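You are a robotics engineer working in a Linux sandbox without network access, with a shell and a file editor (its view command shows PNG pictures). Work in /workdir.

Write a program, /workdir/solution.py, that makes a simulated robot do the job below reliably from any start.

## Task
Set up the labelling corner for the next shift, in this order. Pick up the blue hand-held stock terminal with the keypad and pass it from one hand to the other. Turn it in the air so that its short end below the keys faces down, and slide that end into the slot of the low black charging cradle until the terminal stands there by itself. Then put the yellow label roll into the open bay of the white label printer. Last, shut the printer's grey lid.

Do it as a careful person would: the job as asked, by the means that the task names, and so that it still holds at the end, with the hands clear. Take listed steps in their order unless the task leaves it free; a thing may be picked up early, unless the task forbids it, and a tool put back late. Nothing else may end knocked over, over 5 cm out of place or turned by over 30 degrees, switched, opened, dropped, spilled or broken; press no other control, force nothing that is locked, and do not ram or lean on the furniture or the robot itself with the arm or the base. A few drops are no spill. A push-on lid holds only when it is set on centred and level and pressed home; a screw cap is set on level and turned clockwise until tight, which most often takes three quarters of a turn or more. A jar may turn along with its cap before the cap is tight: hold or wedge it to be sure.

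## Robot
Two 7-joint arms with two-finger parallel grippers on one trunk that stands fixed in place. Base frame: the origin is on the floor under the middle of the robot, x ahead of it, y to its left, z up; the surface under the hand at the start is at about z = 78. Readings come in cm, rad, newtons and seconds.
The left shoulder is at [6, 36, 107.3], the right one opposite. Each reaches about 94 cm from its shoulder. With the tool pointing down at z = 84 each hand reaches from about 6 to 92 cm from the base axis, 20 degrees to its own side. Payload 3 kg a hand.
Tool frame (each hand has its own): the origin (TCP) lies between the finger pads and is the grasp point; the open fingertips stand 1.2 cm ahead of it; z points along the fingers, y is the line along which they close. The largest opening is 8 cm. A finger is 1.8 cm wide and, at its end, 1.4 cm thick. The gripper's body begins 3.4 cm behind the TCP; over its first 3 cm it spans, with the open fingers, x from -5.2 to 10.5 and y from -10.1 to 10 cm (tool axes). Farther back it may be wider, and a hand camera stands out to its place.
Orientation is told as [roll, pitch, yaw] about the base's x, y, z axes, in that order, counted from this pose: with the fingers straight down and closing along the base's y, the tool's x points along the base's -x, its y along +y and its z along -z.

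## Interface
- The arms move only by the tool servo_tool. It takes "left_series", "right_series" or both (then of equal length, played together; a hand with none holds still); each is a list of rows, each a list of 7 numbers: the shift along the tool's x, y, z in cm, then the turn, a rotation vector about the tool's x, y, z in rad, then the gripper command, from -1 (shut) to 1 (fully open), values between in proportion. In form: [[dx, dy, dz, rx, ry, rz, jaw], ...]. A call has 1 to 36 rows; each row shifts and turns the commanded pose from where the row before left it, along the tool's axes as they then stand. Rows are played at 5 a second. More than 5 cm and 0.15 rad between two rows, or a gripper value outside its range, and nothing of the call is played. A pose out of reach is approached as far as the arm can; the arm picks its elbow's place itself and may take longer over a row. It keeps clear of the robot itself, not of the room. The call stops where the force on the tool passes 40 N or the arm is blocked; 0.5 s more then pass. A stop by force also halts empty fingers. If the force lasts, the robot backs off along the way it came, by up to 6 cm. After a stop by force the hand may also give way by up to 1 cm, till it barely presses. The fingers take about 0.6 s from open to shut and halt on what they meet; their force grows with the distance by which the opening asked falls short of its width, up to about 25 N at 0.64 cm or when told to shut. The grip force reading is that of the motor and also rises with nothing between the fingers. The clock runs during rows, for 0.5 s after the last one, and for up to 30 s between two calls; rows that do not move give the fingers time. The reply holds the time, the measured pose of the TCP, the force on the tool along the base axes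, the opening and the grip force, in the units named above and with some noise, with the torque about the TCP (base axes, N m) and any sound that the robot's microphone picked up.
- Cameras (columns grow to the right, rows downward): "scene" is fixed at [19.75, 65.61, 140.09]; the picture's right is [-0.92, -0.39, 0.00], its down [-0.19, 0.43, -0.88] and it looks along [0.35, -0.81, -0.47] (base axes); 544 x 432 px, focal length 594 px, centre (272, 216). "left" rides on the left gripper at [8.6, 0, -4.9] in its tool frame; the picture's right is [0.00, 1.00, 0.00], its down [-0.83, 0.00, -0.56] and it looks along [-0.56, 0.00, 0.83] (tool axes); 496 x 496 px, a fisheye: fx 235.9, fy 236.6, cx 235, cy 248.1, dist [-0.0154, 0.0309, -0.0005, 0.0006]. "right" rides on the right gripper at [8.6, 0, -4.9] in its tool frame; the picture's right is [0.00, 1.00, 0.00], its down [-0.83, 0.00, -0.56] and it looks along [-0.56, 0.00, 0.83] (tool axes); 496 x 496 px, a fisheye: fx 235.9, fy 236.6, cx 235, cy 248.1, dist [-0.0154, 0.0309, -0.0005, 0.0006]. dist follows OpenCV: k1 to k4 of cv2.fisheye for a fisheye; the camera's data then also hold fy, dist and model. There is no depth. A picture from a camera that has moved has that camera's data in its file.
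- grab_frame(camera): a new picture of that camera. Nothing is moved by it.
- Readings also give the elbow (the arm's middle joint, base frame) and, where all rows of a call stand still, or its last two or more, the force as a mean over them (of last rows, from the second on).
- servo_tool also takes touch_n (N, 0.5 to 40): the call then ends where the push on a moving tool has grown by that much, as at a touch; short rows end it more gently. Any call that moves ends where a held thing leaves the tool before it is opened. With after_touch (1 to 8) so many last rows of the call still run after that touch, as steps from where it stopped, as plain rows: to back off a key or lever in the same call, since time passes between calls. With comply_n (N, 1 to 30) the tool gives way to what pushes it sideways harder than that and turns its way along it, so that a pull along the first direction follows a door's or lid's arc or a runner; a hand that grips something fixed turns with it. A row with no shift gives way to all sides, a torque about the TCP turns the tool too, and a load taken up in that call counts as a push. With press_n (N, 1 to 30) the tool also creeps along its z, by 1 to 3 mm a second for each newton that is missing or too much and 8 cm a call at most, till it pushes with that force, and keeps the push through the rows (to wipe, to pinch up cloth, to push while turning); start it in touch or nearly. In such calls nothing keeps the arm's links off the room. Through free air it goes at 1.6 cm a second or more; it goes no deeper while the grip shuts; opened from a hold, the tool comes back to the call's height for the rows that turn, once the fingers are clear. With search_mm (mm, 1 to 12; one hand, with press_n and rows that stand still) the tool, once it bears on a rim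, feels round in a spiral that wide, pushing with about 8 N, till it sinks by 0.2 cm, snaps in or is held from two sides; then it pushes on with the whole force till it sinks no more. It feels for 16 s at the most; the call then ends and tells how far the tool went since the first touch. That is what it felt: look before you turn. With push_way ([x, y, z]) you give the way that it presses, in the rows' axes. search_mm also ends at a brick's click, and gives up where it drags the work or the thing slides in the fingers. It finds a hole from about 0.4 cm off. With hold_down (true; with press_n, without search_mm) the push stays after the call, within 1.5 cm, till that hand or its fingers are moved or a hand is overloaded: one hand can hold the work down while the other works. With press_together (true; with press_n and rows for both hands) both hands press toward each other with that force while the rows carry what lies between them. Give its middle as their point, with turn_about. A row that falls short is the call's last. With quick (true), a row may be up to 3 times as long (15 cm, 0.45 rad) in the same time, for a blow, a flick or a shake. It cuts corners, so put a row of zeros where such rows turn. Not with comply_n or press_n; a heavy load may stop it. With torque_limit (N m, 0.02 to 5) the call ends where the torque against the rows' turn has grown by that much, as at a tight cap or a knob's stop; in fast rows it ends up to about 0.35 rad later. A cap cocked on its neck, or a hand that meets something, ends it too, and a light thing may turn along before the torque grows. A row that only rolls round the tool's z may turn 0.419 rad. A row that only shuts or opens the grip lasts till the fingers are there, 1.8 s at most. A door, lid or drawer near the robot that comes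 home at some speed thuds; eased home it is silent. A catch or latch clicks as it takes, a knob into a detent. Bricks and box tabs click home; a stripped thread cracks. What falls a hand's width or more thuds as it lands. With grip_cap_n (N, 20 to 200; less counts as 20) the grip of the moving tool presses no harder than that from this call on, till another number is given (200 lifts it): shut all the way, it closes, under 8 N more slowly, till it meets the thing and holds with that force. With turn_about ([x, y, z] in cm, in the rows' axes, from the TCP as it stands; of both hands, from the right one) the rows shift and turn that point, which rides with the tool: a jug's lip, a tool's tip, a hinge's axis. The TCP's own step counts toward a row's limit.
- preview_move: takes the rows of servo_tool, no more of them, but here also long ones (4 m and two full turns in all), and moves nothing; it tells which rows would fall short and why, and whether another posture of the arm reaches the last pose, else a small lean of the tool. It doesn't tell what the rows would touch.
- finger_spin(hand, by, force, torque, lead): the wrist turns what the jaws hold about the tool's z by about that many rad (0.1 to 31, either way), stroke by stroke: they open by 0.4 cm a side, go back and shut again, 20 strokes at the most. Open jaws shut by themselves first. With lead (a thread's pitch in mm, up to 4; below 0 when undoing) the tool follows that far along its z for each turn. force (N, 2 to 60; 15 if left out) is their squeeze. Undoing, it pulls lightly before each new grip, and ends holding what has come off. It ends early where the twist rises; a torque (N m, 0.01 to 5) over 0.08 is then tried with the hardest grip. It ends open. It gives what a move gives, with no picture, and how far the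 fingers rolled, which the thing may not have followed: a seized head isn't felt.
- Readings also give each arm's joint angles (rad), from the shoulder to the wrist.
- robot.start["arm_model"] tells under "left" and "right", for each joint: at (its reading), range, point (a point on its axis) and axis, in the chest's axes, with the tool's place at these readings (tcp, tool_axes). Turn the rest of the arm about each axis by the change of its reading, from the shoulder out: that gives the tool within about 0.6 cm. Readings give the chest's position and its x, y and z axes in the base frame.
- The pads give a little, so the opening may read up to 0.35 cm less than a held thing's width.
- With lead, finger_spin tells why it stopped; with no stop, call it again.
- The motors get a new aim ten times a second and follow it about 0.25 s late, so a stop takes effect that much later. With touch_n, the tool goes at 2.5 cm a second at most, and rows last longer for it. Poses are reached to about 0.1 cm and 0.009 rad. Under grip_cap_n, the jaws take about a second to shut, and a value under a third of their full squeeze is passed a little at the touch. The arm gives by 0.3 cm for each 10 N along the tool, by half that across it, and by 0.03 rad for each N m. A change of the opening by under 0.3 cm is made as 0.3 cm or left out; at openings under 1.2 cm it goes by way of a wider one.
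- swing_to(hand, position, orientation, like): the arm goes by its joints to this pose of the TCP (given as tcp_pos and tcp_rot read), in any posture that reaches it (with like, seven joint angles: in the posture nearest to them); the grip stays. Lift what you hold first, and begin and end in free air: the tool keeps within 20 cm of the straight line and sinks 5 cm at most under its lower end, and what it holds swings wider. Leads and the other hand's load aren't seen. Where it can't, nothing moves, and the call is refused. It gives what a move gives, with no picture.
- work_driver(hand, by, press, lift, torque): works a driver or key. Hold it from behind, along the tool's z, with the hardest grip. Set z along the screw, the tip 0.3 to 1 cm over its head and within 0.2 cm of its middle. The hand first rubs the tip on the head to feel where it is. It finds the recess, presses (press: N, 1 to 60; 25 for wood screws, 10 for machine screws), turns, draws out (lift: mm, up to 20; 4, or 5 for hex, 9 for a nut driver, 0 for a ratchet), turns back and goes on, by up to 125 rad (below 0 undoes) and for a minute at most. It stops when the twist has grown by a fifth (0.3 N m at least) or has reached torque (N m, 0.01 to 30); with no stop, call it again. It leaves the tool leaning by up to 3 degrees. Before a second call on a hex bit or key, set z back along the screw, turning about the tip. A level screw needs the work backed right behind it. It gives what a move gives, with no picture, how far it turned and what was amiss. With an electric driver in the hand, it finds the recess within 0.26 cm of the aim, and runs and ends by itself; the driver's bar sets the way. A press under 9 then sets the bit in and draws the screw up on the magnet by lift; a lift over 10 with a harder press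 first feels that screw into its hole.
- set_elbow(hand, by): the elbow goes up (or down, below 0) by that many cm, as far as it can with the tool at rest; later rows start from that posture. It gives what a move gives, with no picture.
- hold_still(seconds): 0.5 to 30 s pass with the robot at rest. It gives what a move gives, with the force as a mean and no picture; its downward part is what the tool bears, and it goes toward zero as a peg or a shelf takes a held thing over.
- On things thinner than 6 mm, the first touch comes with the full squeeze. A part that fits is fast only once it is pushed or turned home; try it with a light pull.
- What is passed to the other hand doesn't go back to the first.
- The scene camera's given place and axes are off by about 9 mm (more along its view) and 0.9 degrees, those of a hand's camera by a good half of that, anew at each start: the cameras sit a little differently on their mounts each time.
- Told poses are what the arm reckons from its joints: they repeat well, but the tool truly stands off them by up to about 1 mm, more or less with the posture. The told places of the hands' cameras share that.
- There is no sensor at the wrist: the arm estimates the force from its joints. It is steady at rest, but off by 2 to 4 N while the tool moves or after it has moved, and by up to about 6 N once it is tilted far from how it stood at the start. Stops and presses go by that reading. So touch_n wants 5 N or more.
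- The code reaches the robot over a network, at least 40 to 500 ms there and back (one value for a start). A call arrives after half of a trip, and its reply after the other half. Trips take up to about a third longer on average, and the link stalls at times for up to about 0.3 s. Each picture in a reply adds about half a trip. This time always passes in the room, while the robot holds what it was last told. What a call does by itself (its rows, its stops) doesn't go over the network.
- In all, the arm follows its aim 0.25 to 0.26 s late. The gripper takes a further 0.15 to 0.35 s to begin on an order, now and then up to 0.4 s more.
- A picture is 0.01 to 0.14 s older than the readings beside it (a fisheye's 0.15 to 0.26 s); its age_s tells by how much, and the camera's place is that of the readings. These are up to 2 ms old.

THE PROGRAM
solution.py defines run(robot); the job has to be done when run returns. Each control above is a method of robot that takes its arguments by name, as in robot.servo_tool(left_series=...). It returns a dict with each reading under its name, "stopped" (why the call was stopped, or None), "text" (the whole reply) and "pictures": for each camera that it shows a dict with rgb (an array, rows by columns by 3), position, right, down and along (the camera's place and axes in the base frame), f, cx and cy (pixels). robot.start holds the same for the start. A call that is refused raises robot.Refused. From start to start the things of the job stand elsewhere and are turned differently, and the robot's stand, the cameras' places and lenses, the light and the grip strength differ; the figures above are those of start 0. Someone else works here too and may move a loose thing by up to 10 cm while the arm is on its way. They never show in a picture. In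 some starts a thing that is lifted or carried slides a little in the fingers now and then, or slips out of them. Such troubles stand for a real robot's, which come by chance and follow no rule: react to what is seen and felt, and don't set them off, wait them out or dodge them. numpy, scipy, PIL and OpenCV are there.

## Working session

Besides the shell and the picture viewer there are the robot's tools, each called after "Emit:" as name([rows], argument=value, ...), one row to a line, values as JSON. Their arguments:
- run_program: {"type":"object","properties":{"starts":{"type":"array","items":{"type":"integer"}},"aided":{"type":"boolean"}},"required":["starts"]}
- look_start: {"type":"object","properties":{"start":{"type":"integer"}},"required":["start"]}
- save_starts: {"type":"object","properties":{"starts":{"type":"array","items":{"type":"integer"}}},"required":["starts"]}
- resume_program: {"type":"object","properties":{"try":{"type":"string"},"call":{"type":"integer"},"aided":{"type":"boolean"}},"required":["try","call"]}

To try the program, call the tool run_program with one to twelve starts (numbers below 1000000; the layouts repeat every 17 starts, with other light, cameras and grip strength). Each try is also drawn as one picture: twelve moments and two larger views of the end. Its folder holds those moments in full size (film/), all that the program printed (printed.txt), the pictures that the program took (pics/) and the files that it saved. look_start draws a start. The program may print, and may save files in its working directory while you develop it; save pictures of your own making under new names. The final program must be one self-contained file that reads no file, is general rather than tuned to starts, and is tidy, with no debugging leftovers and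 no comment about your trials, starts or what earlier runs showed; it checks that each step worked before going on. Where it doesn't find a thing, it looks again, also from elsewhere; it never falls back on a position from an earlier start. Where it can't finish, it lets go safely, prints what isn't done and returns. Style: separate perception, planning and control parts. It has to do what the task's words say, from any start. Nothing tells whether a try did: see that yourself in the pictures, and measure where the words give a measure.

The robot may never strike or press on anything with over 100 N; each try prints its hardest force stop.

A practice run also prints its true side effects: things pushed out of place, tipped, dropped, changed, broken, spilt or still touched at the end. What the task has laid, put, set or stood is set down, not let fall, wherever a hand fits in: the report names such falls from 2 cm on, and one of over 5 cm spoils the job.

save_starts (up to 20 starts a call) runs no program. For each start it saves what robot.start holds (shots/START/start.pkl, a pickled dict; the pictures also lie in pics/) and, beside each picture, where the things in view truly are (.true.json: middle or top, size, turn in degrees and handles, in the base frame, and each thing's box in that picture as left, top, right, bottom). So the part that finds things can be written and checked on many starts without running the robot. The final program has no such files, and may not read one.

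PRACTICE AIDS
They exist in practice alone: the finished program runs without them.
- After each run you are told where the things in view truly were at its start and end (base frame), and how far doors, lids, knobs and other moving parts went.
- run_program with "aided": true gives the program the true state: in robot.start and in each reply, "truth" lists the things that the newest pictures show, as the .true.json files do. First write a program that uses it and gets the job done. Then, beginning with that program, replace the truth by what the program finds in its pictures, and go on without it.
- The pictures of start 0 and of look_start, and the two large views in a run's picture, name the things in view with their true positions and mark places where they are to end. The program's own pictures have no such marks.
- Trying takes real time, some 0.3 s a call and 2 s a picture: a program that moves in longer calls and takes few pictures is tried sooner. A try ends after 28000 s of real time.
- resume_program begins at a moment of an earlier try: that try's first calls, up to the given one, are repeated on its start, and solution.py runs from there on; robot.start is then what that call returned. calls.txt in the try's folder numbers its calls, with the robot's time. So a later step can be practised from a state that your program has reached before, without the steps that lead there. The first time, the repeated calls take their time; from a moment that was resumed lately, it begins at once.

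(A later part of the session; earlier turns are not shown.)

```bash
cd /workdir; ls; ls src dev; wc -l src/*; cat build.sh; ls -d */ | head -50; cat /tmp/ed.py
```

```text
build.sh
dev
pics
runs
shots
solution.py
src
start0
summ.py
dev:
base.py
data.py
e1.py
e2.py
e3.py
e4.py
fault.py
mont.py
runs.py
shim.py
show.py
t.sh
tr.py
vis.py
x1.py

src:
a_head.py
b_shapes.py
c_fit.py
d_find.py
e_world.py
f_plan.py
g_hand.py
h_job.py
  118 src/a_head.py
  169 src/b_shapes.py
  268 src/c_fit.py
  151 src/d_find.py
  132 src/e_world.py
  242 src/f_plan.py
  121 src/g_hand.py
  385 src/h_job.py
 1586 total
#!/bin/bash
# build.sh dev [extra] | final
cd /workdir
if [ "$1" = final ]; then cat src/[a-z]_*.py | grep -v '^ *trace(' > solution.py
else cat src/[a-z]_*.py $2 dev/shim.py > solution.py; fi
python -c "import solution" && wc -l solution.py
dev/
pics/
runs/
shots/
src/
start0/
def sub(p, old, new):
    s=open(p).read(); assert s.count(old)==1, (p, s.count(old), old); open(p,'w').write(s.replace(old,new))
def span(p, a, b, new):
    s=open(p).read(); i=s.index(a); j=s.index(b,i) if b else len(s); open(p,'w').write(s[:i]+new+s[j:])
```

```bash
cd /workdir; cat src/a_head.py src/b_shapes.py src/c_fit.py
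```

```text
"""Sets up the labelling corner: docks the stock terminal, loads the label roll, shuts the lid.

The file has four parts: geometry, perception (what is where), planning (where the hands
should go) and control (moving, feeling and checking). Lengths are in cm, angles in rad.
"""
from collections import namedtuple
from contextlib import suppress
from itertools import product

import cv2
import numpy as np
from scipy import ndimage
from scipy.linalg import block_diag
from scipy.spatial.transform import Rotation

HANDS = ("left", "right")
COUNTER_Z = 78.0

# Terminal frame: x towards the screen end, y across, z out of the keypad, origin in the middle.
TERMINAL_HALF = np.array([7.75, 3.5, 1.2])
# Roll frame: z along the core, origin in the middle.
ROLL_RADIUS = 3.1
ROLL_HALF = 3.1
# Cradle frame: origin on the counter under the slot, x towards the tall back wall.
SLOT_FLOOR = 1.8
SLOT_MOUTH = 5.3
CRADLE_TOP = 7.7
# Printer frame: origin on the counter under the bay, x towards the hinge.
BAY_FLOOR = 1.4
BAY_RIM = 9.0
TRAY_TOP = 3.5
HINGE = np.array([5.55, 0.0, 9.4])
LID_LENGTH = 11.6
LID_OPEN = np.radians(100)
# Tool frame.
FINGERTIP = 1.25
FULL_OPENING = 8.0
# The arms: the wrist lies behind the tool and beside its axis, within a span from the shoulder.
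SHOULDERS = {"left": np.array([6.0, 36.0, 107.3]), "right": np.array([6.0, -36.0, 107.3])}
WRIST_BEHIND, WRIST_BESIDE = 20.7, 8.8
ARM_FOLDED, ARM_STRETCHED = 18.3, 71.9


# ======================================================================================
# Geometry
# ======================================================================================

X, Y, Z = np.eye(3)
TOOL_DOWN = np.diag([-1.0, 1.0, -1.0])


def unit(v):
    return v / np.maximum(np.linalg.norm(v, axis=-1, keepdims=True), 1e-9)


def dot(a, b):
    return (a * b).sum(-1)


def turn(rotvec):
    return Rotation.from_rotvec(rotvec).as_matrix()


def rotvec_of(matrix):
    return Rotation.from_matrix(matrix).as_rotvec()


def heading(direction):
    return float(np.arctan2(direction[1], direction[0]))


def wrapped(angle, lowest=-np.pi):
    return (angle - lowest) % (2 * np.pi) + lowest


def tool_axes(yaw=0.0, pitch=0.0, roll=0.0):
    """The tool's axes for an orientation as the robot tells it."""
    return Rotation.from_euler("xyz", [roll, pitch, yaw]).as_matrix() @ TOOL_DOWN


class Pose:
    """A place p and axes R (as columns). `a @ b` chains poses, `a @ points` maps points."""

    def __init__(self, p=(0.0, 0.0, 0.0), R=None):
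        self.p = np.array(p, float)
        self.R = np.eye(3) if R is None else np.array(R, float)

    def __matmul__(self, other):
        if isinstance(other, Pose):
            return Pose(self.p + self.R @ other.p, self.R @ other.R)
        return np.asarray(other, float) @ self.R.T + self.p

    def inverse(self):
        return Pose(-self.R.T @ self.p, self.R.T)

    def shifted(self, step):
        return Pose(self.p + step, self.R)

    def at_height(self, z):
        return Pose([self.p[0], self.p[1], z], self.R)

    def nudged(self, twist):
        """Moved by a shift and a rotation vector, both in the pose's own axes."""
        return self @ Pose(twist[:3], turn(twist[3:]))

    def twist_to(self, other):
        relative = self.inverse() @ other
        return np.r_[relative.p, rotvec_of(relative.R)]

    def near(self, other, shift, angle):
        twist = self.twist_to(other)
        return np.linalg.norm(twist[:3]) <= shift and np.linalg.norm(twist[3:]) <= angle

    @property
    def yaw(self):
        return heading(self.R[:, 0])


# ======================================================================================
# Perception: the shapes of the things
# ======================================================================================

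GREY, BLUE, YELLOW = range(3)
CORNER, MARK, BARREL = range(3)
Solid = namedtuple("Solid", "pose half")


class Shape:
    """Sample points on a thing's edges, and boxes that stand for its bulk.

    Each sample lies between two faces with the normals a and b. `outline` is the sign with
    which `channel` changes when leaving the thing (0: either); `crease` is the sign with which
    the brightness changes from face a to face b (0: no edge is expected there). For a mark on a
    flat face, a is the face's normal and b points out of the mark.
    """

    FIELDS = ("point", "tangent", "a", "b", "radius", "kind", "channel", "outline", "crease")

    def __init__(self, name):
        self.name, self.solids = name, []
        self._samples = []

    def finished(self):
        for name, column in zip(self.FIELDS, zip(*self._samples)):
            setattr(self, name, np.array(column))
        return self

    def line(self, start, end, a, b, kind=MARK, radius=0.0, channel=GREY, outline=1, crease=0, gap=0.6):
        start, end = np.array(start, float), np.array(end, float)
        count = max(1, round(np.linalg.norm(end - start) / gap))
        for part in (np.arange(count) + 0.5) / count:
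            self._samples.append((start + part * (end - start), unit(end - start), a, b,
                                  radius, kind, channel, outline, crease))

    def ring(self, centre, size, a, count, kind=MARK, channel=GREY, outline=1, crease=0):
        """A circle in a plane across z."""
        for angle in np.linspace(0, 2 * np.pi, count, endpoint=False):
            out = np.array([np.cos(angle), np.sin(angle), 0.0])
            self._samples.append((centre + size * out, np.cross(Z, out), a, out,
                                  0.0, kind, channel, outline, crease))

    def patch(self, x0, x1, y0, y1, z, channel=GREY, outline=1):
        """A rectangular mark on a face that looks along z."""
        for start, end, out in (((x0, y0), (x0, y1), -X), ((x1, y0), (x1, y1), X),
                                ((x0, y0), (x1, y0), -Y), ((x0, y1), (x1, y1), Y)):
            self.line((*start, z), (*end, z), Z, out, channel=channel, outline=outline)

    def bulk(self, low, high):
        low, high = np.array(low, float), np.array(high, float)
        self.solids.append(Solid(Pose((low + high) / 2), (high - low) / 2))

    def box(self, low, high, radius=0.0, channel=GREY, outline=1, crease=0, bottom=True):
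        """A box with rounded edges; `crease` holds for the edges round its top."""
        self.bulk(low, high)
        centre, inner = self.solids[-1].pose.p, self.solids[-1].half - radius
        for first, second, along in ((Z, X, Y), (Z, Y, X), (X, Y, Z)):
            for a in (first, -first):
                if a[2] < 0 and not bottom:
                    continue
                for b in (second, -second):
                    middle = centre + inner * (a + b)
                    self.line(middle - inner * along, middle + inner * along, a, b, CORNER, radius,
                              channel, outline, crease if a[2] > 0 else 0)


def terminal_shape():
    shape = Shape("terminal")
    shape.box(-TERMINAL_HALF, TERMINAL_HALF, 0.75, BLUE, -1)
    shape.patch(2.15, 6.7, -2.78, 2.78, 1.22, BLUE, 1)
    for x in (0.85, -0.65, -2.15, -3.65):
        for y in (-1.8, 0.0, 1.8):
            shape.ring(np.array([x, y, 1.25]), 0.56, Z, 4, channel=BLUE)
    return shape.finished()


def roll_shape():
    shape = Shape("label roll")
    shape.bulk([-2.2, -2.2, -ROLL_HALF], [2.2, 2.2, ROLL_HALF])
    for end in (Z, -Z):
        shape.line(-0.9 * ROLL_HALF * end, 0.9 * ROLL_HALF * end, X, X, BARREL, ROLL_RADIUS, YELLOW, -1)
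        shape.ring(ROLL_HALF * end, ROLL_RADIUS, end, 28, CORNER, YELLOW, -1, 1)
        shape.ring(ROLL_HALF * end, 1.2, end, 14)
    return shape.finished()


def cradle_shape():
    shape = Shape("cradle")
    look = dict(radius=0.3, crease=-1, bottom=False)
    shape.box([-5.0, -5.2, 0.0], [5.0, 5.2, SLOT_FLOOR], **look)
    shape.box([1.45, -4.9, 1.5], [3.15, 4.9, CRADLE_TOP], **look)
    shape.box([-2.7, -4.9, 1.5], [-1.45, 4.9, 4.7], **look)
    shape.box([-1.45, 3.8, 1.5], [1.45, 4.9, SLOT_MOUTH], **look)
    shape.box([-1.45, -4.9, 1.5], [1.45, -3.8, SLOT_MOUTH], **look)
    return shape.finished()


def printer_shape():
    shape = Shape("printer")
    shape.bulk([-11.25, -6.0, 0.0], [-4.85, 6.0, BAY_RIM])
    shape.bulk([4.85, -6.0, 0.0], [5.75, 6.0, BAY_RIM])
    shape.box([-16.25, -4.0, 3.3], [-11.25, 4.0, TRAY_TOP])
    shape.patch(-4.85, 4.85, -4.9, 4.9, BAY_FLOOR)
    for side in (-1, 1):
        shape.bulk([-4.85, min(4.9 * side, 6 * side), 0.0], [4.85, max(4.9 * side, 6 * side), BAY_RIM])
        shape.ring(np.array([-9.5, 4.0 * side, BAY_RIM + 0.03]), 0.85, Z, 12)
        shape.line([-4.5, 4.9 * side, BAY_RIM], [4.5, 4.9 * side, BAY_RIM], Z, -side * Y, outline=-1)
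        shape.line([-10.5, 5.9 * side, BAY_RIM], [4.5, 5.9 * side, BAY_RIM], Z, side * Y, outline=-1)
        shape.line([-5.0, 2.0 * side, BAY_RIM], [-5.0, 4.5 * side, BAY_RIM], Z, X, outline=-1)
        shape.line([-10.5, 6.0 * side, BAY_FLOOR], [5.0, 6.0 * side, BAY_FLOOR], side * Y, Z)
    return shape.finished()


def lid_shape():
    """Lid frame: origin on the hinge, axes as the printer's when the lid is shut."""
    shape = Shape("lid")
    shape.box([-LID_LENGTH, -5.9, -0.25], [-0.8, 5.9, 0.25], 0.2, outline=0)
    return shape.finished()


def gripper_shape(opening):
    """What a hand's camera sees of its own fingers and palm."""
    shape = Shape("gripper")
    shape.line([2.2, -6.0, -3.64], [2.2, 6.0, -3.64], -Z, -X, outline=0)
    shape.bulk([-3.2, -10.2, -13.0], [2.2, 10.2, -3.7])
    for side in (-1, 1):
        def at(x, out, z):
            return x, side * (opening / 2 + out), z
        out = side * Y
        shape.line(at(0.88, 0.92, -0.5), at(0.88, 0.92, 0.7), X, out, gap=0.15)
        shape.line(at(0.7, 0.8, -0.7), at(-0.7, 0.8, -0.7), -Z, out, gap=0.15)
        shape.line(at(0.88, 0.2, 0.87), at(0.88, 0.75, 0.87), X, Z, outline=0, gap=0.15)
        shape.line(at(0.88, 0.95, 0.87), at(0.88, 1.25, 0.87), X, Z, outline=0, gap=0.15)
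        shape.line(at(0.88, 1.39, -0.5), at(0.88, 1.39, 0.7), X, out, outline=0, gap=0.2)
        shape.line(at(0.9, 1.6, -0.9), at(1.0, 2.55, -2.15), X, out, outline=0, gap=0.2)
        shape.line(at(1.03, 2.58, -2.45), at(1.03, 2.58, -3.1), X, out, outline=0, gap=0.2)
        for low, high in ((at(-0.9, 0.0, -0.9), at(0.9, 1.4, 0.9)), (at(-1.0, 0.6, -3.7), at(1.0, 2.6, -0.9))):
            shape.bulk(np.minimum(low, high), np.maximum(low, high))
    return shape.finished()


TERMINAL, ROLL, CRADLE, PRINTER, LID = terminal_shape(), roll_shape(), cradle_shape(), printer_shape(), lid_shape()
# The docked terminal in the cradle's frame: with its keys to the front, or else to the back.
SEATS = [Pose((SLOT_FLOOR + TERMINAL_HALF[0]) * Z, np.column_stack([Z, side * Y, -side * X])) for side in (1, -1)]


def lid_pose(printer, angle):
    return printer @ Pose(HINGE, turn(angle * Y))


def placed(shape, pose):
    return [Solid(pose @ solid.pose, solid.half) for solid in shape.solids]


def ray_hits(solids, origin, rays, near, far, margin):
    """Which rays meet one of the boxes, grown by `margin`, between the distances near and far."""
    hit = np.zeros(len(rays), bool)
    for solid in solids:
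        start = (origin - solid.pose.p) @ solid.pose.R
        way = rays @ solid.pose.R
        way = np.where(np.abs(way) < 1e-9, 1e-9, way)
        half = np.maximum(solid.half + margin, 0.02)
        first, second = (-half - start) / way, (half - start) / way
        enter = np.maximum(np.minimum(first, second).max(1), near)
        hit |= enter < np.minimum(np.maximum(first, second).min(1), far)
    return hit


# ======================================================================================
# Perception: pictures, and fitting shapes to them
# ======================================================================================

PIXEL = 1 / 236
LENS_CIRCLE = 1.08
MOUNT_SPREAD = np.array([0.2, 0.2, 0.3, 0.007, 0.007, 0.007])
FAINTEST_EDGE = np.array([0.012, 0.008, 0.008])
ON_COUNTER = (3.0, 0.02, 0.5, 0.001)
LEANING = (0.5, 0.5, 0.05, 0.05)
IN_FINGERS = (1.5, 0.1, 0.3, 0.01)
FEWEST_EDGES = 25


def ramp(value, none, full):
    return np.clip((value - none) / (full - none), 0.0, 1.0)


class Mount:
    """Where a camera is told to sit on its tool, and the twist by which it is truly off."""

    def __init__(self, picture, tool):
        left, _, right = np.linalg.svd(np.array([picture["right"], picture["down"], picture["along"]]).T)
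        self.told = tool.inverse() @ Pose(picture["position"], left @ right)
        self.first, self.error = np.zeros(6), np.zeros(6)


class View:
    """One picture of a hand's fisheye camera, with the pose and opening of that hand."""

    def __init__(self, picture, mount, tool, opening):
        self.told = tool @ mount.told
        self.mount, self.tool, self.gripper = mount, tool, gripper_shape(opening)
        self.focal = np.array([picture["f"], picture.get("fy", picture["f"])])
        self.centre = np.array([picture["cx"], picture["cy"]])
        self.lens = np.r_[np.array(picture["dist"])[::-1], 1.0]
        self.blinds = placed(self.gripper, tool)
        self.channels = self._channels(picture["rgb"])
        self.paints = self._paints(self.channels)
        self.bare = self._bare(self.channels)
        self.size = np.array(self.channels.shape[1::-1])

    @staticmethod
    def _channels(rgb):
        """Brightness, blueness and yellowness, with the bright grey surfaces taken as (1, 0, 0)."""
        colour = cv2.GaussianBlur(rgb.astype(np.float32), (0, 0), 0.7)
        pixels = colour[::4, ::4].reshape(-1, 3)
        level = pixels.min(1)
        white = np.median(pixels[level >= np.percentile(level, 75)], axis=0)
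        red, green, blue = np.moveaxis(colour / np.maximum(white, 1.0), -1, 0)
        return np.dstack([(red + green + blue) / 3, blue - red, (red + green) / 2 - blue])

    @staticmethod
    def _paints(channels):
        """How well, from 0 to 1, each pixel passes for pale, blue, yellow and black."""
        grey = channels[..., GREY]
        blue, yellow = channels[..., BLUE] / (grey + 0.1), channels[..., YELLOW] / (grey + 0.1)
        greenish = blue + yellow
        return np.dstack([ramp(grey, 0.35, 0.6) * ramp(np.abs(blue), 0.35, 0.2),
                          ramp(blue, 0.25, 0.42) * ramp(blue - 2 * greenish, 0.08, 0.2) * ramp(grey, 0.12, 0.25),
                          ramp(yellow - 2 * np.abs(greenish), 0.15, 0.4), ramp(grey, 0.35, 0.18)])

    @staticmethod
    def _bare(channels):
        """1 where the picture shows a wide, plain, pale surface such as the counter's."""
        level = np.log(channels[..., GREY] + 0.15)
        detail = np.abs(cv2.GaussianBlur(level, (0, 0), 1.2) - cv2.GaussianBlur(level, (0, 0), 2.6))
        grey, blue, _ = np.moveaxis(cv2.GaussianBlur(channels, (0, 0), 1.2), -1, 0)
        plain = (detail < 0.016) & (grey > 0.33) & (np.abs(blue) < 0.16 * (grey + 0.1))
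        brush = cv2.getStructuringElement(cv2.MORPH_ELLIPSE, (13, 13))
        regions, _ = ndimage.label(cv2.morphologyEx(plain.astype(np.uint8), cv2.MORPH_OPEN, brush))
        wide = (np.bincount(regions.ravel()) > 2000)[regions] & (regions > 0)
        return cv2.dilate(wide.astype(np.float32), np.ones((5, 5), np.uint8))

    @property
    def pose(self):
        return self.told.nudged(self.mount.error)

    def pixels(self, rays):
        """Where directions in the base frame show in the picture, and whether they do."""
        local = rays @ self.pose.R
        side = np.maximum(np.hypot(local[..., 0], local[..., 1]), 1e-9)
        angle = np.arctan2(side, local[..., 2])
        radius = angle * np.polyval(self.lens, np.minimum(angle, 1.6) ** 2)
        spot = local[..., :2] * (radius / side)[..., None] * self.focal + self.centre
        return spot, (angle < LENS_CIRCLE) & ((spot > 1) & (spot < self.size - 2)).all(-1)

    def rays(self, spots):
        flat = (np.asarray(spots, float) - self.centre) / self.focal
        radius = np.maximum(np.linalg.norm(flat, axis=-1), 1e-9)
        angle = radius
        for _ in range(6):
            angle = radius / np.polyval(self.lens, angle ** 2)
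        local = np.concatenate([flat * (np.sin(angle) / radius)[..., None], np.cos(angle)[..., None]], -1)
        return local @ self.pose.R.T

    def along(self, rays, image=None):
        """The picture's values along a two-dimensional array of directions."""
        spot, inside = self.pixels(rays)
        spot = spot.astype(np.float32)
        return cv2.remap(self.channels if image is None else image, spot[..., 0], spot[..., 1],
                         cv2.INTER_LINEAR), inside

    def at(self, points, image=None):
        """The picture's values at a two-dimensional array of points, and which of them it shows."""
        origin = self.pose.p
        rays = points - origin
        values, inside = self.along(rays, image)
        hidden = ray_hits(self.blinds, origin, rays.reshape(-1, 3), 0.0, 1.0, 0.3)
        return values, inside & ~hidden.reshape(inside.shape)


Edges = namedtuple("Edges", "index point across channel sign")
Matches = namedtuple("Matches", "index point normal weight")


def visible_edges(shape, pose, view, hiders):
    """The edge samples that the view should show, each with the direction across its edge."""
    eye = pose.inverse() @ view.pose.p
    sight = unit(shape.point - eye)
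    across = unit(np.cross(shape.tangent, sight))
    facing_a, facing_b = dot(shape.a, sight) < 0, dot(shape.b, sight) < 0
    corner, mark = shape.kind == CORNER, shape.kind == MARK
    crease = corner & facing_a & facing_b
    outline = (corner & (facing_a != facing_b)) | (shape.kind == BARREL)
    outward = np.where(mark[:, None], shape.b, np.where(crease[:, None], shape.b - shape.a, shape.a + shape.b))
    across *= np.where((dot(across, outward) < 0) & (shape.kind != BARREL), -1, 1)[:, None]
    # A round edge shows its outline where the line of sight grazes it.
    square = shape.point - eye - dot(shape.point - eye, shape.tangent)[:, None] * shape.tangent
    graze = np.minimum(shape.radius / np.maximum(np.linalg.norm(square, axis=1), 1e-9), 0.9)[:, None] * outline[:, None]
    across = across * np.sqrt(1 - graze ** 2) - unit(square) * graze
    point = shape.point + shape.radius[:, None] * np.where(crease[:, None], unit(shape.a + shape.b), across)
    channel, sign = shape.channel.copy(), np.where(crease, shape.crease, shape.outline)

    # The rim of a coloured thing's pale end stands out by its brightness only.
    pale_end = outline & corner & facing_a & (shape.crease > 0)
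    channel[pale_end], sign[pale_end] = GREY, 0
    # Against the thing itself an outline may be lighter or darker.
    ray, distance = unit(point - eye), np.linalg.norm(point - eye, axis=1)
    sign[outline & ray_hits(shape.solids, eye, unit(point + 0.35 * across - eye), 0.0, 1e3, 0.0)] = 0

    shown = outline | (crease & (shape.crease != 0)) | (mark & (dot(shape.a, sight) < -0.12))
    shown &= np.abs(dot(shape.tangent, sight)) < 0.96
    if shape is not view.gripper:
        shown &= ~ray_hits(shape.solids, eye, ray, 0.0, distance, -0.1 - 0.3 * shape.radius[corner].max())
        shown &= ~ray_hits(view.blinds + hiders, view.pose.p, ray @ pose.R.T, 0.0, distance - 0.3, 0.2)
    shown &= view.pixels(ray @ pose.R.T)[1]
    return Edges(np.flatnonzero(shown), pose @ point[shown], across[shown] @ pose.R.T, channel[shown], sign[shown])


def match_edges(shape, pose, view, reach, hiders):
    """Looks up to `reach` cm to both sides of every expected edge for the one in the picture.

    A match is a plane through the camera in which the point should lie; weight 0 means none.
    """
    edges = visible_edges(shape, pose, view, hiders)
    count = len(edges.index)
    if count == 0:
        return Matches(edges.index, edges.point, edges.across, np.zeros(0))
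    sight = edges.point - view.pose.p
    span = np.maximum(reach / np.linalg.norm(sight, axis=1), 3 * PIXEL)
    sight = unit(sight)
    across = unit(edges.across - dot(edges.across, sight)[:, None] * sight)
    steps = np.linspace(-1, 1, 31)
    rays = sight[:, None] + (span[:, None] * steps)[..., None] * across[:, None]
    beside = 1.2 * PIXEL * np.cross(sight, across)[:, None]
    values, inside = view.along(rays)
    values = (values + view.along(rays + beside)[0] + view.along(rays - beside)[0]) / 3
    rows = np.arange(count)
    profile = ndimage.gaussian_filter1d(values[rows, :, edges.channel], 1.0, axis=1, mode="nearest")
    stride = span * (steps[1] - steps[0])
    slope = np.gradient(profile, axis=1) / np.minimum(stride / PIXEL, 1.0)[:, None]
    slope = np.where(edges.sign[:, None] == 0, np.abs(slope), slope * edges.sign[:, None])
    before, here, after = slope[:, :-2], slope[:, 1:-1], slope[:, 2:]
    peaks = (here >= before) & (here > after) & inside[:, 1:-1] & (here > FAINTEST_EDGE[edges.channel, None])
    merit = np.where(peaks, here * np.exp(-1.5 * steps[1:-1] ** 2), 0.0)
    best = merit.argmax(1)
    before, here, after = before[rows, best], here[rows, best], after[rows, best]
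    fine = np.clip(0.5 * (after - before) / np.maximum(2 * here - before - after, 1e-9), -0.5, 0.5)
    offset = span * steps[1:-1][best] + fine * stride
    weight = np.where(merit[rows, best] > 0, np.minimum(here / (4 * FAINTEST_EDGE[edges.channel]), 1.0), 0.0)
    return Matches(edges.index, edges.point, unit(across - offset[:, None] * sight), weight)


class Guess:
    """A thing's pose while it is being fitted to some views.

    It lies on a plane with the given normal; `leeway` tells how far it may slide, lift, turn
    and tip there. `hiders` are the solids that may stand in front of it.
    """

    def __init__(self, shape, pose, views, normal, leeway, hiders=()):
        self.shape, self.pose, self.first, self.views, self.hiders = shape, pose, pose, views, list(hiders)
        along = np.outer(normal @ pose.R, normal @ pose.R)
        slide, lift, spin, tip = np.array(leeway) ** -2.0
        self.stiffness = block_diag(slide * (np.eye(3) - along) + lift * along,
                                    tip * (np.eye(3) - along) + spin * along)
        if shape is ROLL:
            self.stiffness[5, 5] += 1e8

    def matches(self, reach):
        return [(view, match_edges(self.shape, self.pose, view, reach, self.hiders)) for view in self.views]

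    def support(self):
        """The share of the expected edges that the pictures show where the guess has them."""
        seen = expected = 0
        for view, found in self.matches(0.4):
            sight = found.point - view.pose.p
            slack = np.maximum(1.3 * PIXEL * np.linalg.norm(sight, axis=1), 0.15)
            seen += np.sum((np.abs(dot(found.normal, sight)) < slack) * np.minimum(2 * found.weight, 1.0))
            expected += len(found.index)
        return seen / max(expected, FEWEST_EDGES)

    def fitted(self, reaches=(1.2, 0.8, 0.5, 0.3, 0.3)):
        fit([self], reaches)
        return self


def fit(guesses, reaches, mounts=()):
    """Moves the guesses, and the cameras' mounts where given, onto the pictures' edges."""
    slot = {item: slice(6 * i, 6 * i + 6) for i, item in enumerate([*guesses, *mounts])}
    stiffness = block_diag(*[guess.stiffness for guess in guesses], *[np.diag(MOUNT_SPREAD ** -2.0)] * len(mounts))
    for reach in reaches:
        blocks = []
        for guess in guesses:
            for view, found in guess.matches(reach):
                camera, axes = view.pose, guess.pose.R
                sight = found.point - camera.p
                distance = np.linalg.norm(sight, axis=1)
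                pull = found.normal / distance[:, None]
                jacobian = np.zeros((len(distance), len(stiffness)))
                jacobian[:, slot[guess]] = np.hstack([pull @ axes, np.cross(found.point - guess.pose.p, pull) @ axes])
                if view.mount in mounts:
                    jacobian[:, slot[view.mount]] = -np.hstack([pull @ camera.R, np.cross(sight, pull) @ camera.R])
                blocks.append((jacobian, dot(pull, sight), found.weight / (PIXEL ** 2 + (0.1 / distance) ** 2),
                               np.maximum(0.25 * reach / distance, 0.8 * PIXEL)))
        jacobian, error, weight, tolerance = (np.concatenate(part) for part in zip(*blocks))
        strayed = np.concatenate([guess.first.twist_to(guess.pose) for guess in guesses]
                                 + [mount.error - mount.first for mount in mounts])
        step = np.zeros(len(stiffness))
        for _ in range(5):
            weighted = jacobian.T * (weight / (1 + ((error + jacobian @ step) / tolerance) ** 2))
            step = -np.linalg.solve(weighted @ jacobian + stiffness, weighted @ error + stiffness @ strayed)
        for guess in guesses:
            guess.pose = guess.pose.nudged(step[slot[guess]])
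        for mount in mounts:
            mount.error = mount.error + step[slot[mount]]


def seat_camera(views):
    """Finds roughly how a camera sits on its mount from where its own open fingers show."""
    mount = views[0].mount
    mount.error = np.zeros(6)
    edges = [visible_edges(view.gripper, view.tool, view, []) for view in views]
    best = np.zeros(3)
    for span in (1.4, 0.25):
        steps = np.linspace(-span, span, 15)
        shifts = best + np.stack(np.meshgrid(steps, steps, 1.5 * steps), -1).reshape(-1, 3)
        merit = 0.0
        for view, edge in zip(views, edges):
            sight = edge.point - view.told.p - (shifts @ view.told.R.T)[:, None]
            outer, inner = (view.along(sight + side * edge.across)[0][..., GREY] for side in (0.12, -0.12))
            change = outer - inner
            merit += np.where(edge.sign == 0, 0.5 * np.abs(change), change * edge.sign).clip(-0.25, 0.25).sum(1)
        best = shifts[merit.argmax()]
    mount.first = mount.error = np.r_[best, np.zeros(3)]
```

```bash
cd /workdir; cat src/d_find.py src/e_world.py
```

```text
# ======================================================================================
# Perception: finding things on the counter
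# ======================================================================================

PALE, BLACK = 0, 3
CELL = 0.5
MAP_X, MAP_Y = np.arange(10.0, 100.0, CELL), np.arange(-55.0, 40.0, CELL)
# The support above which a fit is beyond doubt.
SURE = {TERMINAL: 0.78, ROLL: 0.78, PRINTER: 0.72, CRADLE: 0.6}
# How far from its last place a thing is sought that someone may have moved.
FARTHEST_MOVE = 13.0

# A patch of colour that a thing shows from above: its height, its spots (x, y), the paint, and
# whether the spots have that paint or lack it.
Swatch = namedtuple("Swatch", "height spots paint present")
# One way to rest on the counter: the thing's pose at yaw 0, the yaws that differ, and its look.
Rest = namedtuple("Rest", "pose yaws swatches")


def block(x0, x1, y0, y1):
    return np.stack(np.meshgrid(np.arange(x0, x1 + 0.01, CELL), np.arange(y0, y1 + 0.01, CELL)), -1).reshape(-1, 2)


def frame(x, y):
    spots = block(-x, x, -y, y)
    return spots[(np.abs(spots) > [x - 0.3, y - 0.3]).any(1)]


def disc(inner, outer, centres=((0.0, 0.0),)):
    spots = block(-8, 8, -8, 8)
    radius = np.linalg.norm(spots, axis=1)
    return np.concatenate([spots[(radius >= inner) & (radius <= outer)] + centre for centre in centres])


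ALL_YAWS = np.radians(np.arange(0.0, 360.0, 7.5))
PRINTER_KEYS = ((-9.5, -4.0), (-9.5, 4.0))
ON_EDGE = [Swatch(7.0, block(-7, 7, -0.5, 0.5), BLUE, True), Swatch(3.5, block(-7, 7, -0.5, 0.5), BLUE, True),
           Swatch(7.0, frame(9.5, 2.5), BLUE, False)]
RESTS = {
    TERMINAL: [
        Rest(Pose(1.2 * Z), ALL_YAWS, [Swatch(2.4, block(-7, 1.5, -3, 3), BLUE, True),
                                       Swatch(2.4, block(3, 6, -2, 2), BLUE, False),
                                       Swatch(2.4, block(3, 7, -3, 3), PALE, False),
                                       Swatch(1.2, frame(10, 5.5), BLUE, False)]),
        Rest(Pose(1.2 * Z, turn(np.pi * X)), ALL_YAWS, [Swatch(2.4, block(-7, 7, -3, 3), BLUE, True),
                                                        Swatch(2.4, block(3, 6, -2, 2), BLUE, True),
                                                        Swatch(2.4, block(-6, -3, -2, 2), BLUE, True),
                                                        Swatch(1.2, frame(10, 5.5), BLUE, False)]),
        Rest(Pose(3.5 * Z, turn(np.pi / 2 * X)), ALL_YAWS, ON_EDGE),
        Rest(Pose(3.5 * Z, turn(-np.pi / 2 * X)), ALL_YAWS, ON_EDGE)],
    ROLL: [
        Rest(Pose(3.1 * Z), [0.0], [Swatch(0.7, disc(0, 2.8), YELLOW, True), Swatch(6.2, disc(1.7, 2.7), PALE, True),
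                                    Swatch(6.2, disc(0, 0.8), PALE, False)]),
        Rest(Pose(3.1 * Z, turn(np.pi / 2 * Y)), ALL_YAWS[:24], [Swatch(5.7, block(-2.5, 2.5, -2, 2), YELLOW, True),
                                                                 Swatch(3.1, disc(5.5, 6), YELLOW, False)])],
    CRADLE: [
        Rest(Pose(), ALL_YAWS, [Swatch(1.8, frame(4.5, 4.5), BLACK, True),
                                Swatch(7.7, block(2, 2.5, -4.5, 4.5), PALE, False),
                                Swatch(1.8, block(-6.5, -5.5, -5, 5), BLACK, False),
                                Swatch(1.8, block(-5, -1, -7, -6), BLACK, False),
                                Swatch(1.8, block(-5, -1, 6, 7), BLACK, False)])],
    PRINTER: [
        Rest(Pose(), ALL_YAWS, [Swatch(9.0, disc(0, 0.5, PRINTER_KEYS), PALE, False),
                                Swatch(9.0, disc(1.4, 1.8, PRINTER_KEYS), PALE, True),
                                Swatch(9.0, block(-10.5, -8.5, -2, 2), PALE, True),
                                Swatch(3.5, block(-16, -13, -3.5, 3.5), PALE, False),
                                Swatch(3.5, np.r_[block(-16, -13, -6, -5), block(-16, -13, 5, 6)], PALE, True),
                                Swatch(9.0, np.r_[block(-4, 4, -5.5, -5.5), block(-4, 4, 5.5, 5.5)], PALE, True)])]}


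def plane(height):
    return np.stack(np.broadcast_arrays(MAP_X[:, None], MAP_Y[None, :], COUNTER_Z + height), -1)


def paint_map(views, height):
    """The paints of a level plane as the views see it; near views count most."""
    points = plane(height)
    total, weights = 0.0, 1e-9
    for view in views:
        paints, shown = view.at(points, view.paints)
        weight = (shown / np.linalg.norm(points - view.pose.p, axis=-1) ** 2)[..., None]
        total, weights = total + weight * paints, weights + weight
    return (total / weights).astype(np.float32)


def likely_poses(rest, maps, level, region):
    """The poses at which the paint maps look most like this rest, each with its score."""
    scores = np.repeat(region[None], len(rest.yaws), 0).astype(np.float32)
    for score, yaw in zip(scores, rest.yaws):
        for swatch in rest.swatches:
            cells = np.round(swatch.spots @ turn(yaw * Z)[:2, :2].T / CELL).astype(int)
            middle = np.abs(cells).max()
            kernel = np.zeros((2 * middle + 1,) * 2, np.float32)
            np.add.at(kernel, tuple((cells + middle).T), 1 / len(cells))
            share = cv2.filter2D(maps[swatch.height][..., swatch.paint], -1, kernel, borderType=cv2.BORDER_CONSTANT)
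            score *= ramp(share if swatch.present else 1 - share, 0.2, 0.95)
    peaks = np.argwhere((scores == ndimage.maximum_filter(scores, 7, mode="wrap")) & (scores > 0.02))
    peaks = peaks[np.argsort(-scores[tuple(peaks.T)])[:6]]
    return [(scores[k, i, j], Pose([MAP_X[i], MAP_Y[j], COUNTER_Z + level], turn(rest.yaws[k] * Z)) @ rest.pose)
            for k, i, j in peaks]


def search(shape, views, hiders, level, around=None):
    """The best guess of where the thing rests, `level` above the counter, or None."""
    heights = {swatch.height for rest in RESTS[shape] for swatch in rest.swatches}
    maps = {height: paint_map(views, level + height) for height in heights}
    region = np.ones((len(MAP_X), len(MAP_Y)), bool)
    if around is not None:
        region = np.linalg.norm((plane(0.0) - around)[..., :2], axis=-1) < FARTHEST_MOVE
    seeds = [seed for rest in RESTS[shape] for seed in likely_poses(rest, maps, level, region)]
    best, best_merit = None, 0.0
    for score, pose in sorted(seeds, key=lambda seed: -seed[0])[:10]:
        guess = Guess(shape, pose, views, Z, ON_COUNTER, hiders).fitted()
        share = guess.support()
        trace("seed", shape.name, score, share, guess.pose)
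        if share > 0.85 * SURE[shape] and share * score ** 0.25 > best_merit:
            best, best_merit = guess, share * score ** 0.25
    return best


def brass_at_foot(terminal, view):
    """How plainly the view shows the contacts, which cover one half of the end below the keys."""
    across, heights = np.array([-2.4, -1.9, -1.3, -0.8, 0.9, 1.4, 1.9, 2.4]), np.linspace(-1.2, 1.2, 13)
    spots = np.stack(np.broadcast_arrays(-TERMINAL_HALF[0], across[None, :], heights[:, None]), -1)
    values, shown = view.at(terminal @ spots)
    blueness = values[..., BLUE] / (values[..., GREY] + 0.1)
    contrast = (blueness[:, 4:].min(1) - blueness[:, :4].mean(1)) * shown.all(1)
    trace("brass", contrast.max())
    return contrast.max()


def pose_in_hand(shape, views, expected, hiders):
    """Where a held thing is in the frame of the first view's tool; it may have slid between the pads."""
    tool, hiders = views[0].tool, hiders + views[0].blinds
    best, best_merit = expected, 0.65 * SURE[shape]
    for angle, (x, z) in product((0.0, -0.2, 0.2, -0.45, 0.45, -0.8, 0.8),
                                 ((0, 0), (0, 1.5), (0, -1.5), (1.5, 0), (-1.5, 0), (3, 0), (-3, 0))):
        start = tool.nudged([x, 0, z, 0, angle, 0]) @ expected
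        guess = Guess(shape, start, views, tool.R[:, 1], IN_FINGERS, hiders).fitted((1.0, 0.6, 0.4, 0.3, 0.2))
        found = tool.inverse() @ guess.pose
        spin = rotvec_of(found.R @ expected.R.T)[1]
        found = Pose([found.p[0], expected.p[1], found.p[2]], turn(spin * Y) @ expected.R)
        merit = guess.support() - (0.0 if found.near(expected, 0.7, 0.1) else 0.12)
        if merit > best_merit:
            best, best_merit = found, merit
        if merit > SURE[shape]:
            break
    trace("in hand", shape.name, len(views), best_merit, expected.twist_to(best))
    return best


# ======================================================================================
# Perception: what is known of the counter
# ======================================================================================

ROOM_ORIGIN = np.array([10.0, -55.0, COUNTER_Z])
ROOM_CELLS = (86, 95, 34)
TALLEST_CLUTTER = 22


class World:
    """The poses of the job's things that stand free, and the room that other things leave."""

    def __init__(self):
        self.poses = {}
        self.lid_angle = LID_OPEN
        self.room = np.full(ROOM_CELLS, 99.0)

    def bodies(self, without=()):
        """The solids of every known thing, by thing."""
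        poses = dict(self.poses)
        if PRINTER in poses:
            poses[LID] = lid_pose(poses[PRINTER], self.lid_angle)
        return [placed(shape, pose) for shape, pose in poses.items() if shape not in without]

    def solids(self, without=()):
        return [solid for body in self.bodies(without) for solid in body]

    def guess(self, shape, pose, views, hiders=()):
        return Guess(shape, pose, views, Z, ON_COUNTER, self.solids([shape]) + list(hiders))

    def in_sight(self, shape, view):
        edges = visible_edges(shape, self.poses[shape], view, self.solids([shape]))
        return len(edges.index) > FEWEST_EDGES

    def follow(self, shape, views, hiders=()):
        """Refits a thing where it last stood, and tells whether it is surely still there."""
        guess = self.guess(shape, self.poses[shape], views, hiders).fitted()
        share = guess.support()
        trace("follow", shape.name, len(views), share, guess.pose)
        if share > SURE[shape]:
            self.poses[shape] = guess.pose
        return share > SURE[shape]

    def find(self, shape, views):
        """Looks for a known thing at and near its last place, and for any other everywhere."""
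        if shape in self.poses and self.follow(shape, views):
            return True
        around = self.poses[shape].p if shape in self.poses else None
        for level in (0.0, TRAY_TOP, BAY_RIM) if shape in (TERMINAL, ROLL) else (0.0,):
            guess = search(shape, views, self.solids([shape]), level, around)
            if guess and (level == 0.0 or self.over_printer(guess.pose.p)):
                self.poses[shape] = guess.pose
                return True
        return False

    def review(self, shape, view):
        """Takes note if a thing that shows in passing has been moved."""
        before = self.poses.get(shape)
        if before and self.in_sight(shape, view) and self.find(shape, [view]):
            if np.linalg.norm(self.poses[shape].p - before.p) < 2.5:
                self.poses[shape] = before

    def over_printer(self, point):
        if PRINTER not in self.poses:
            return False
        x, y, _ = self.poses[PRINTER].inverse() @ point
        return -17 < x < 6 and abs(y) < 6.5

    def calibrate(self, views):
        """Fits the cameras' mounts and the known things together."""
        guesses = [self.guess(shape, pose, views) for shape, pose in self.poses.items()]
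        fit(guesses, (0.8, 0.5, 0.3, 0.3, 0.2), list(dict.fromkeys(view.mount for view in views)))
        self.poses = {guess.shape: guess.pose for guess in guesses}
        trace("calibrated", *[(guess.shape.name, guess.support(), guess.pose) for guess in guesses])

    def map_clutter(self, views):
        """Whatever keeps the bare counter out of sight, and isn't known, counts as an obstacle."""
        cells = ROOM_ORIGIN + np.moveaxis(np.indices(ROOM_CELLS[:2] + (TALLEST_CLUTTER,)), 0, -1)
        free, looked_at = np.zeros(cells.shape[:3], bool), np.zeros(cells.shape[:2], bool)
        for view in views:
            bare, shown = (part.reshape(free.shape) for part in view.at(cells.reshape(len(cells), -1, 3), view.bare))
            free |= shown & (bare > 0.5)
            sight = cells[:, :, 0].reshape(-1, 3) - view.pose.p
            behind_known = ray_hits(self.solids(), view.pose.p, sight, 0.0, 1.0, 1.5).reshape(looked_at.shape)
            looked_at |= shown[..., 0] & ~behind_known
        past_front_edge = np.cumsum(free[..., 0], axis=0) > 0
        heights = np.cumprod(~free, axis=2).sum(2) * ndimage.binary_opening(
            looked_at & past_front_edge & ~free[..., 0], np.ones((2, 2)))
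        taken = np.arange(ROOM_CELLS[2]) < heights[..., None]
        if taken.any():
            self.room = ndimage.distance_transform_edt(~taken) - ndimage.distance_transform_edt(taken) - 0.5
        trace("clutter", heights)

    def gaps(self, points, without=()):
        """How near the points come to the clutter and to each known thing."""
        gaps = [ndimage.map_coordinates(self.room, (points - ROOM_ORIGIN).T, order=1, mode="nearest").min()]
        for body in self.bodies(without):
            beyond = np.array([np.abs(solid.pose.inverse() @ points) - solid.half for solid in body])
            gaps.append((np.linalg.norm(beyond.clip(0), axis=-1) + beyond.max(-1).clip(None, 0)).min())
        return np.array(gaps)

    def terminal_is_docked(self, views):
        cradle = self.poses[CRADLE]
        for seat in SEATS:
            guess = Guess(TERMINAL, cradle @ seat, views, Z, LEANING, self.solids([TERMINAL])).fitted()
            trace("docked?", guess.support(), (cradle @ seat).twist_to(guess.pose))
            if guess.support() > 0.8 * SURE[TERMINAL] and guess.pose.near(cradle @ seat, 1.0, 0.15):
                self.poses[TERMINAL] = guess.pose
                return True
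        return False

    def roll_is_in_bay(self, views):
        printer = self.poses[PRINTER]
        starts = [Pose([x, y, BAY_FLOOR], turn(yaw * Z)) @ rest.pose for rest in RESTS[ROLL]
                  for yaw in rest.yaws[::4] for x, y in ((0, 0), (1, 1), (1, -1), (-1, 1), (-1, -1))]
        for start in starts:
            guess = self.guess(ROLL, printer @ start, views).fitted()
            inside = np.abs(printer.inverse() @ guess.pose.p)[:2].max() < 2.2
            trace("in bay?", guess.support(), printer.inverse() @ guess.pose)
            if inside and guess.support() > 0.8 * SURE[ROLL]:
                self.poses[ROLL] = guess.pose
                return True
        return False

    def lid_looks_shut(self, views):
        printer = self.poses[PRINTER]
        shut, raised = (Guess(LID, lid_pose(printer, angle), views, Z, LEANING, placed(PRINTER, printer))
                        .fitted((0.4, 0.3)).support() for angle in (0.0, LID_OPEN))
        trace("lid", shut, raised)
        return shut > raised
```

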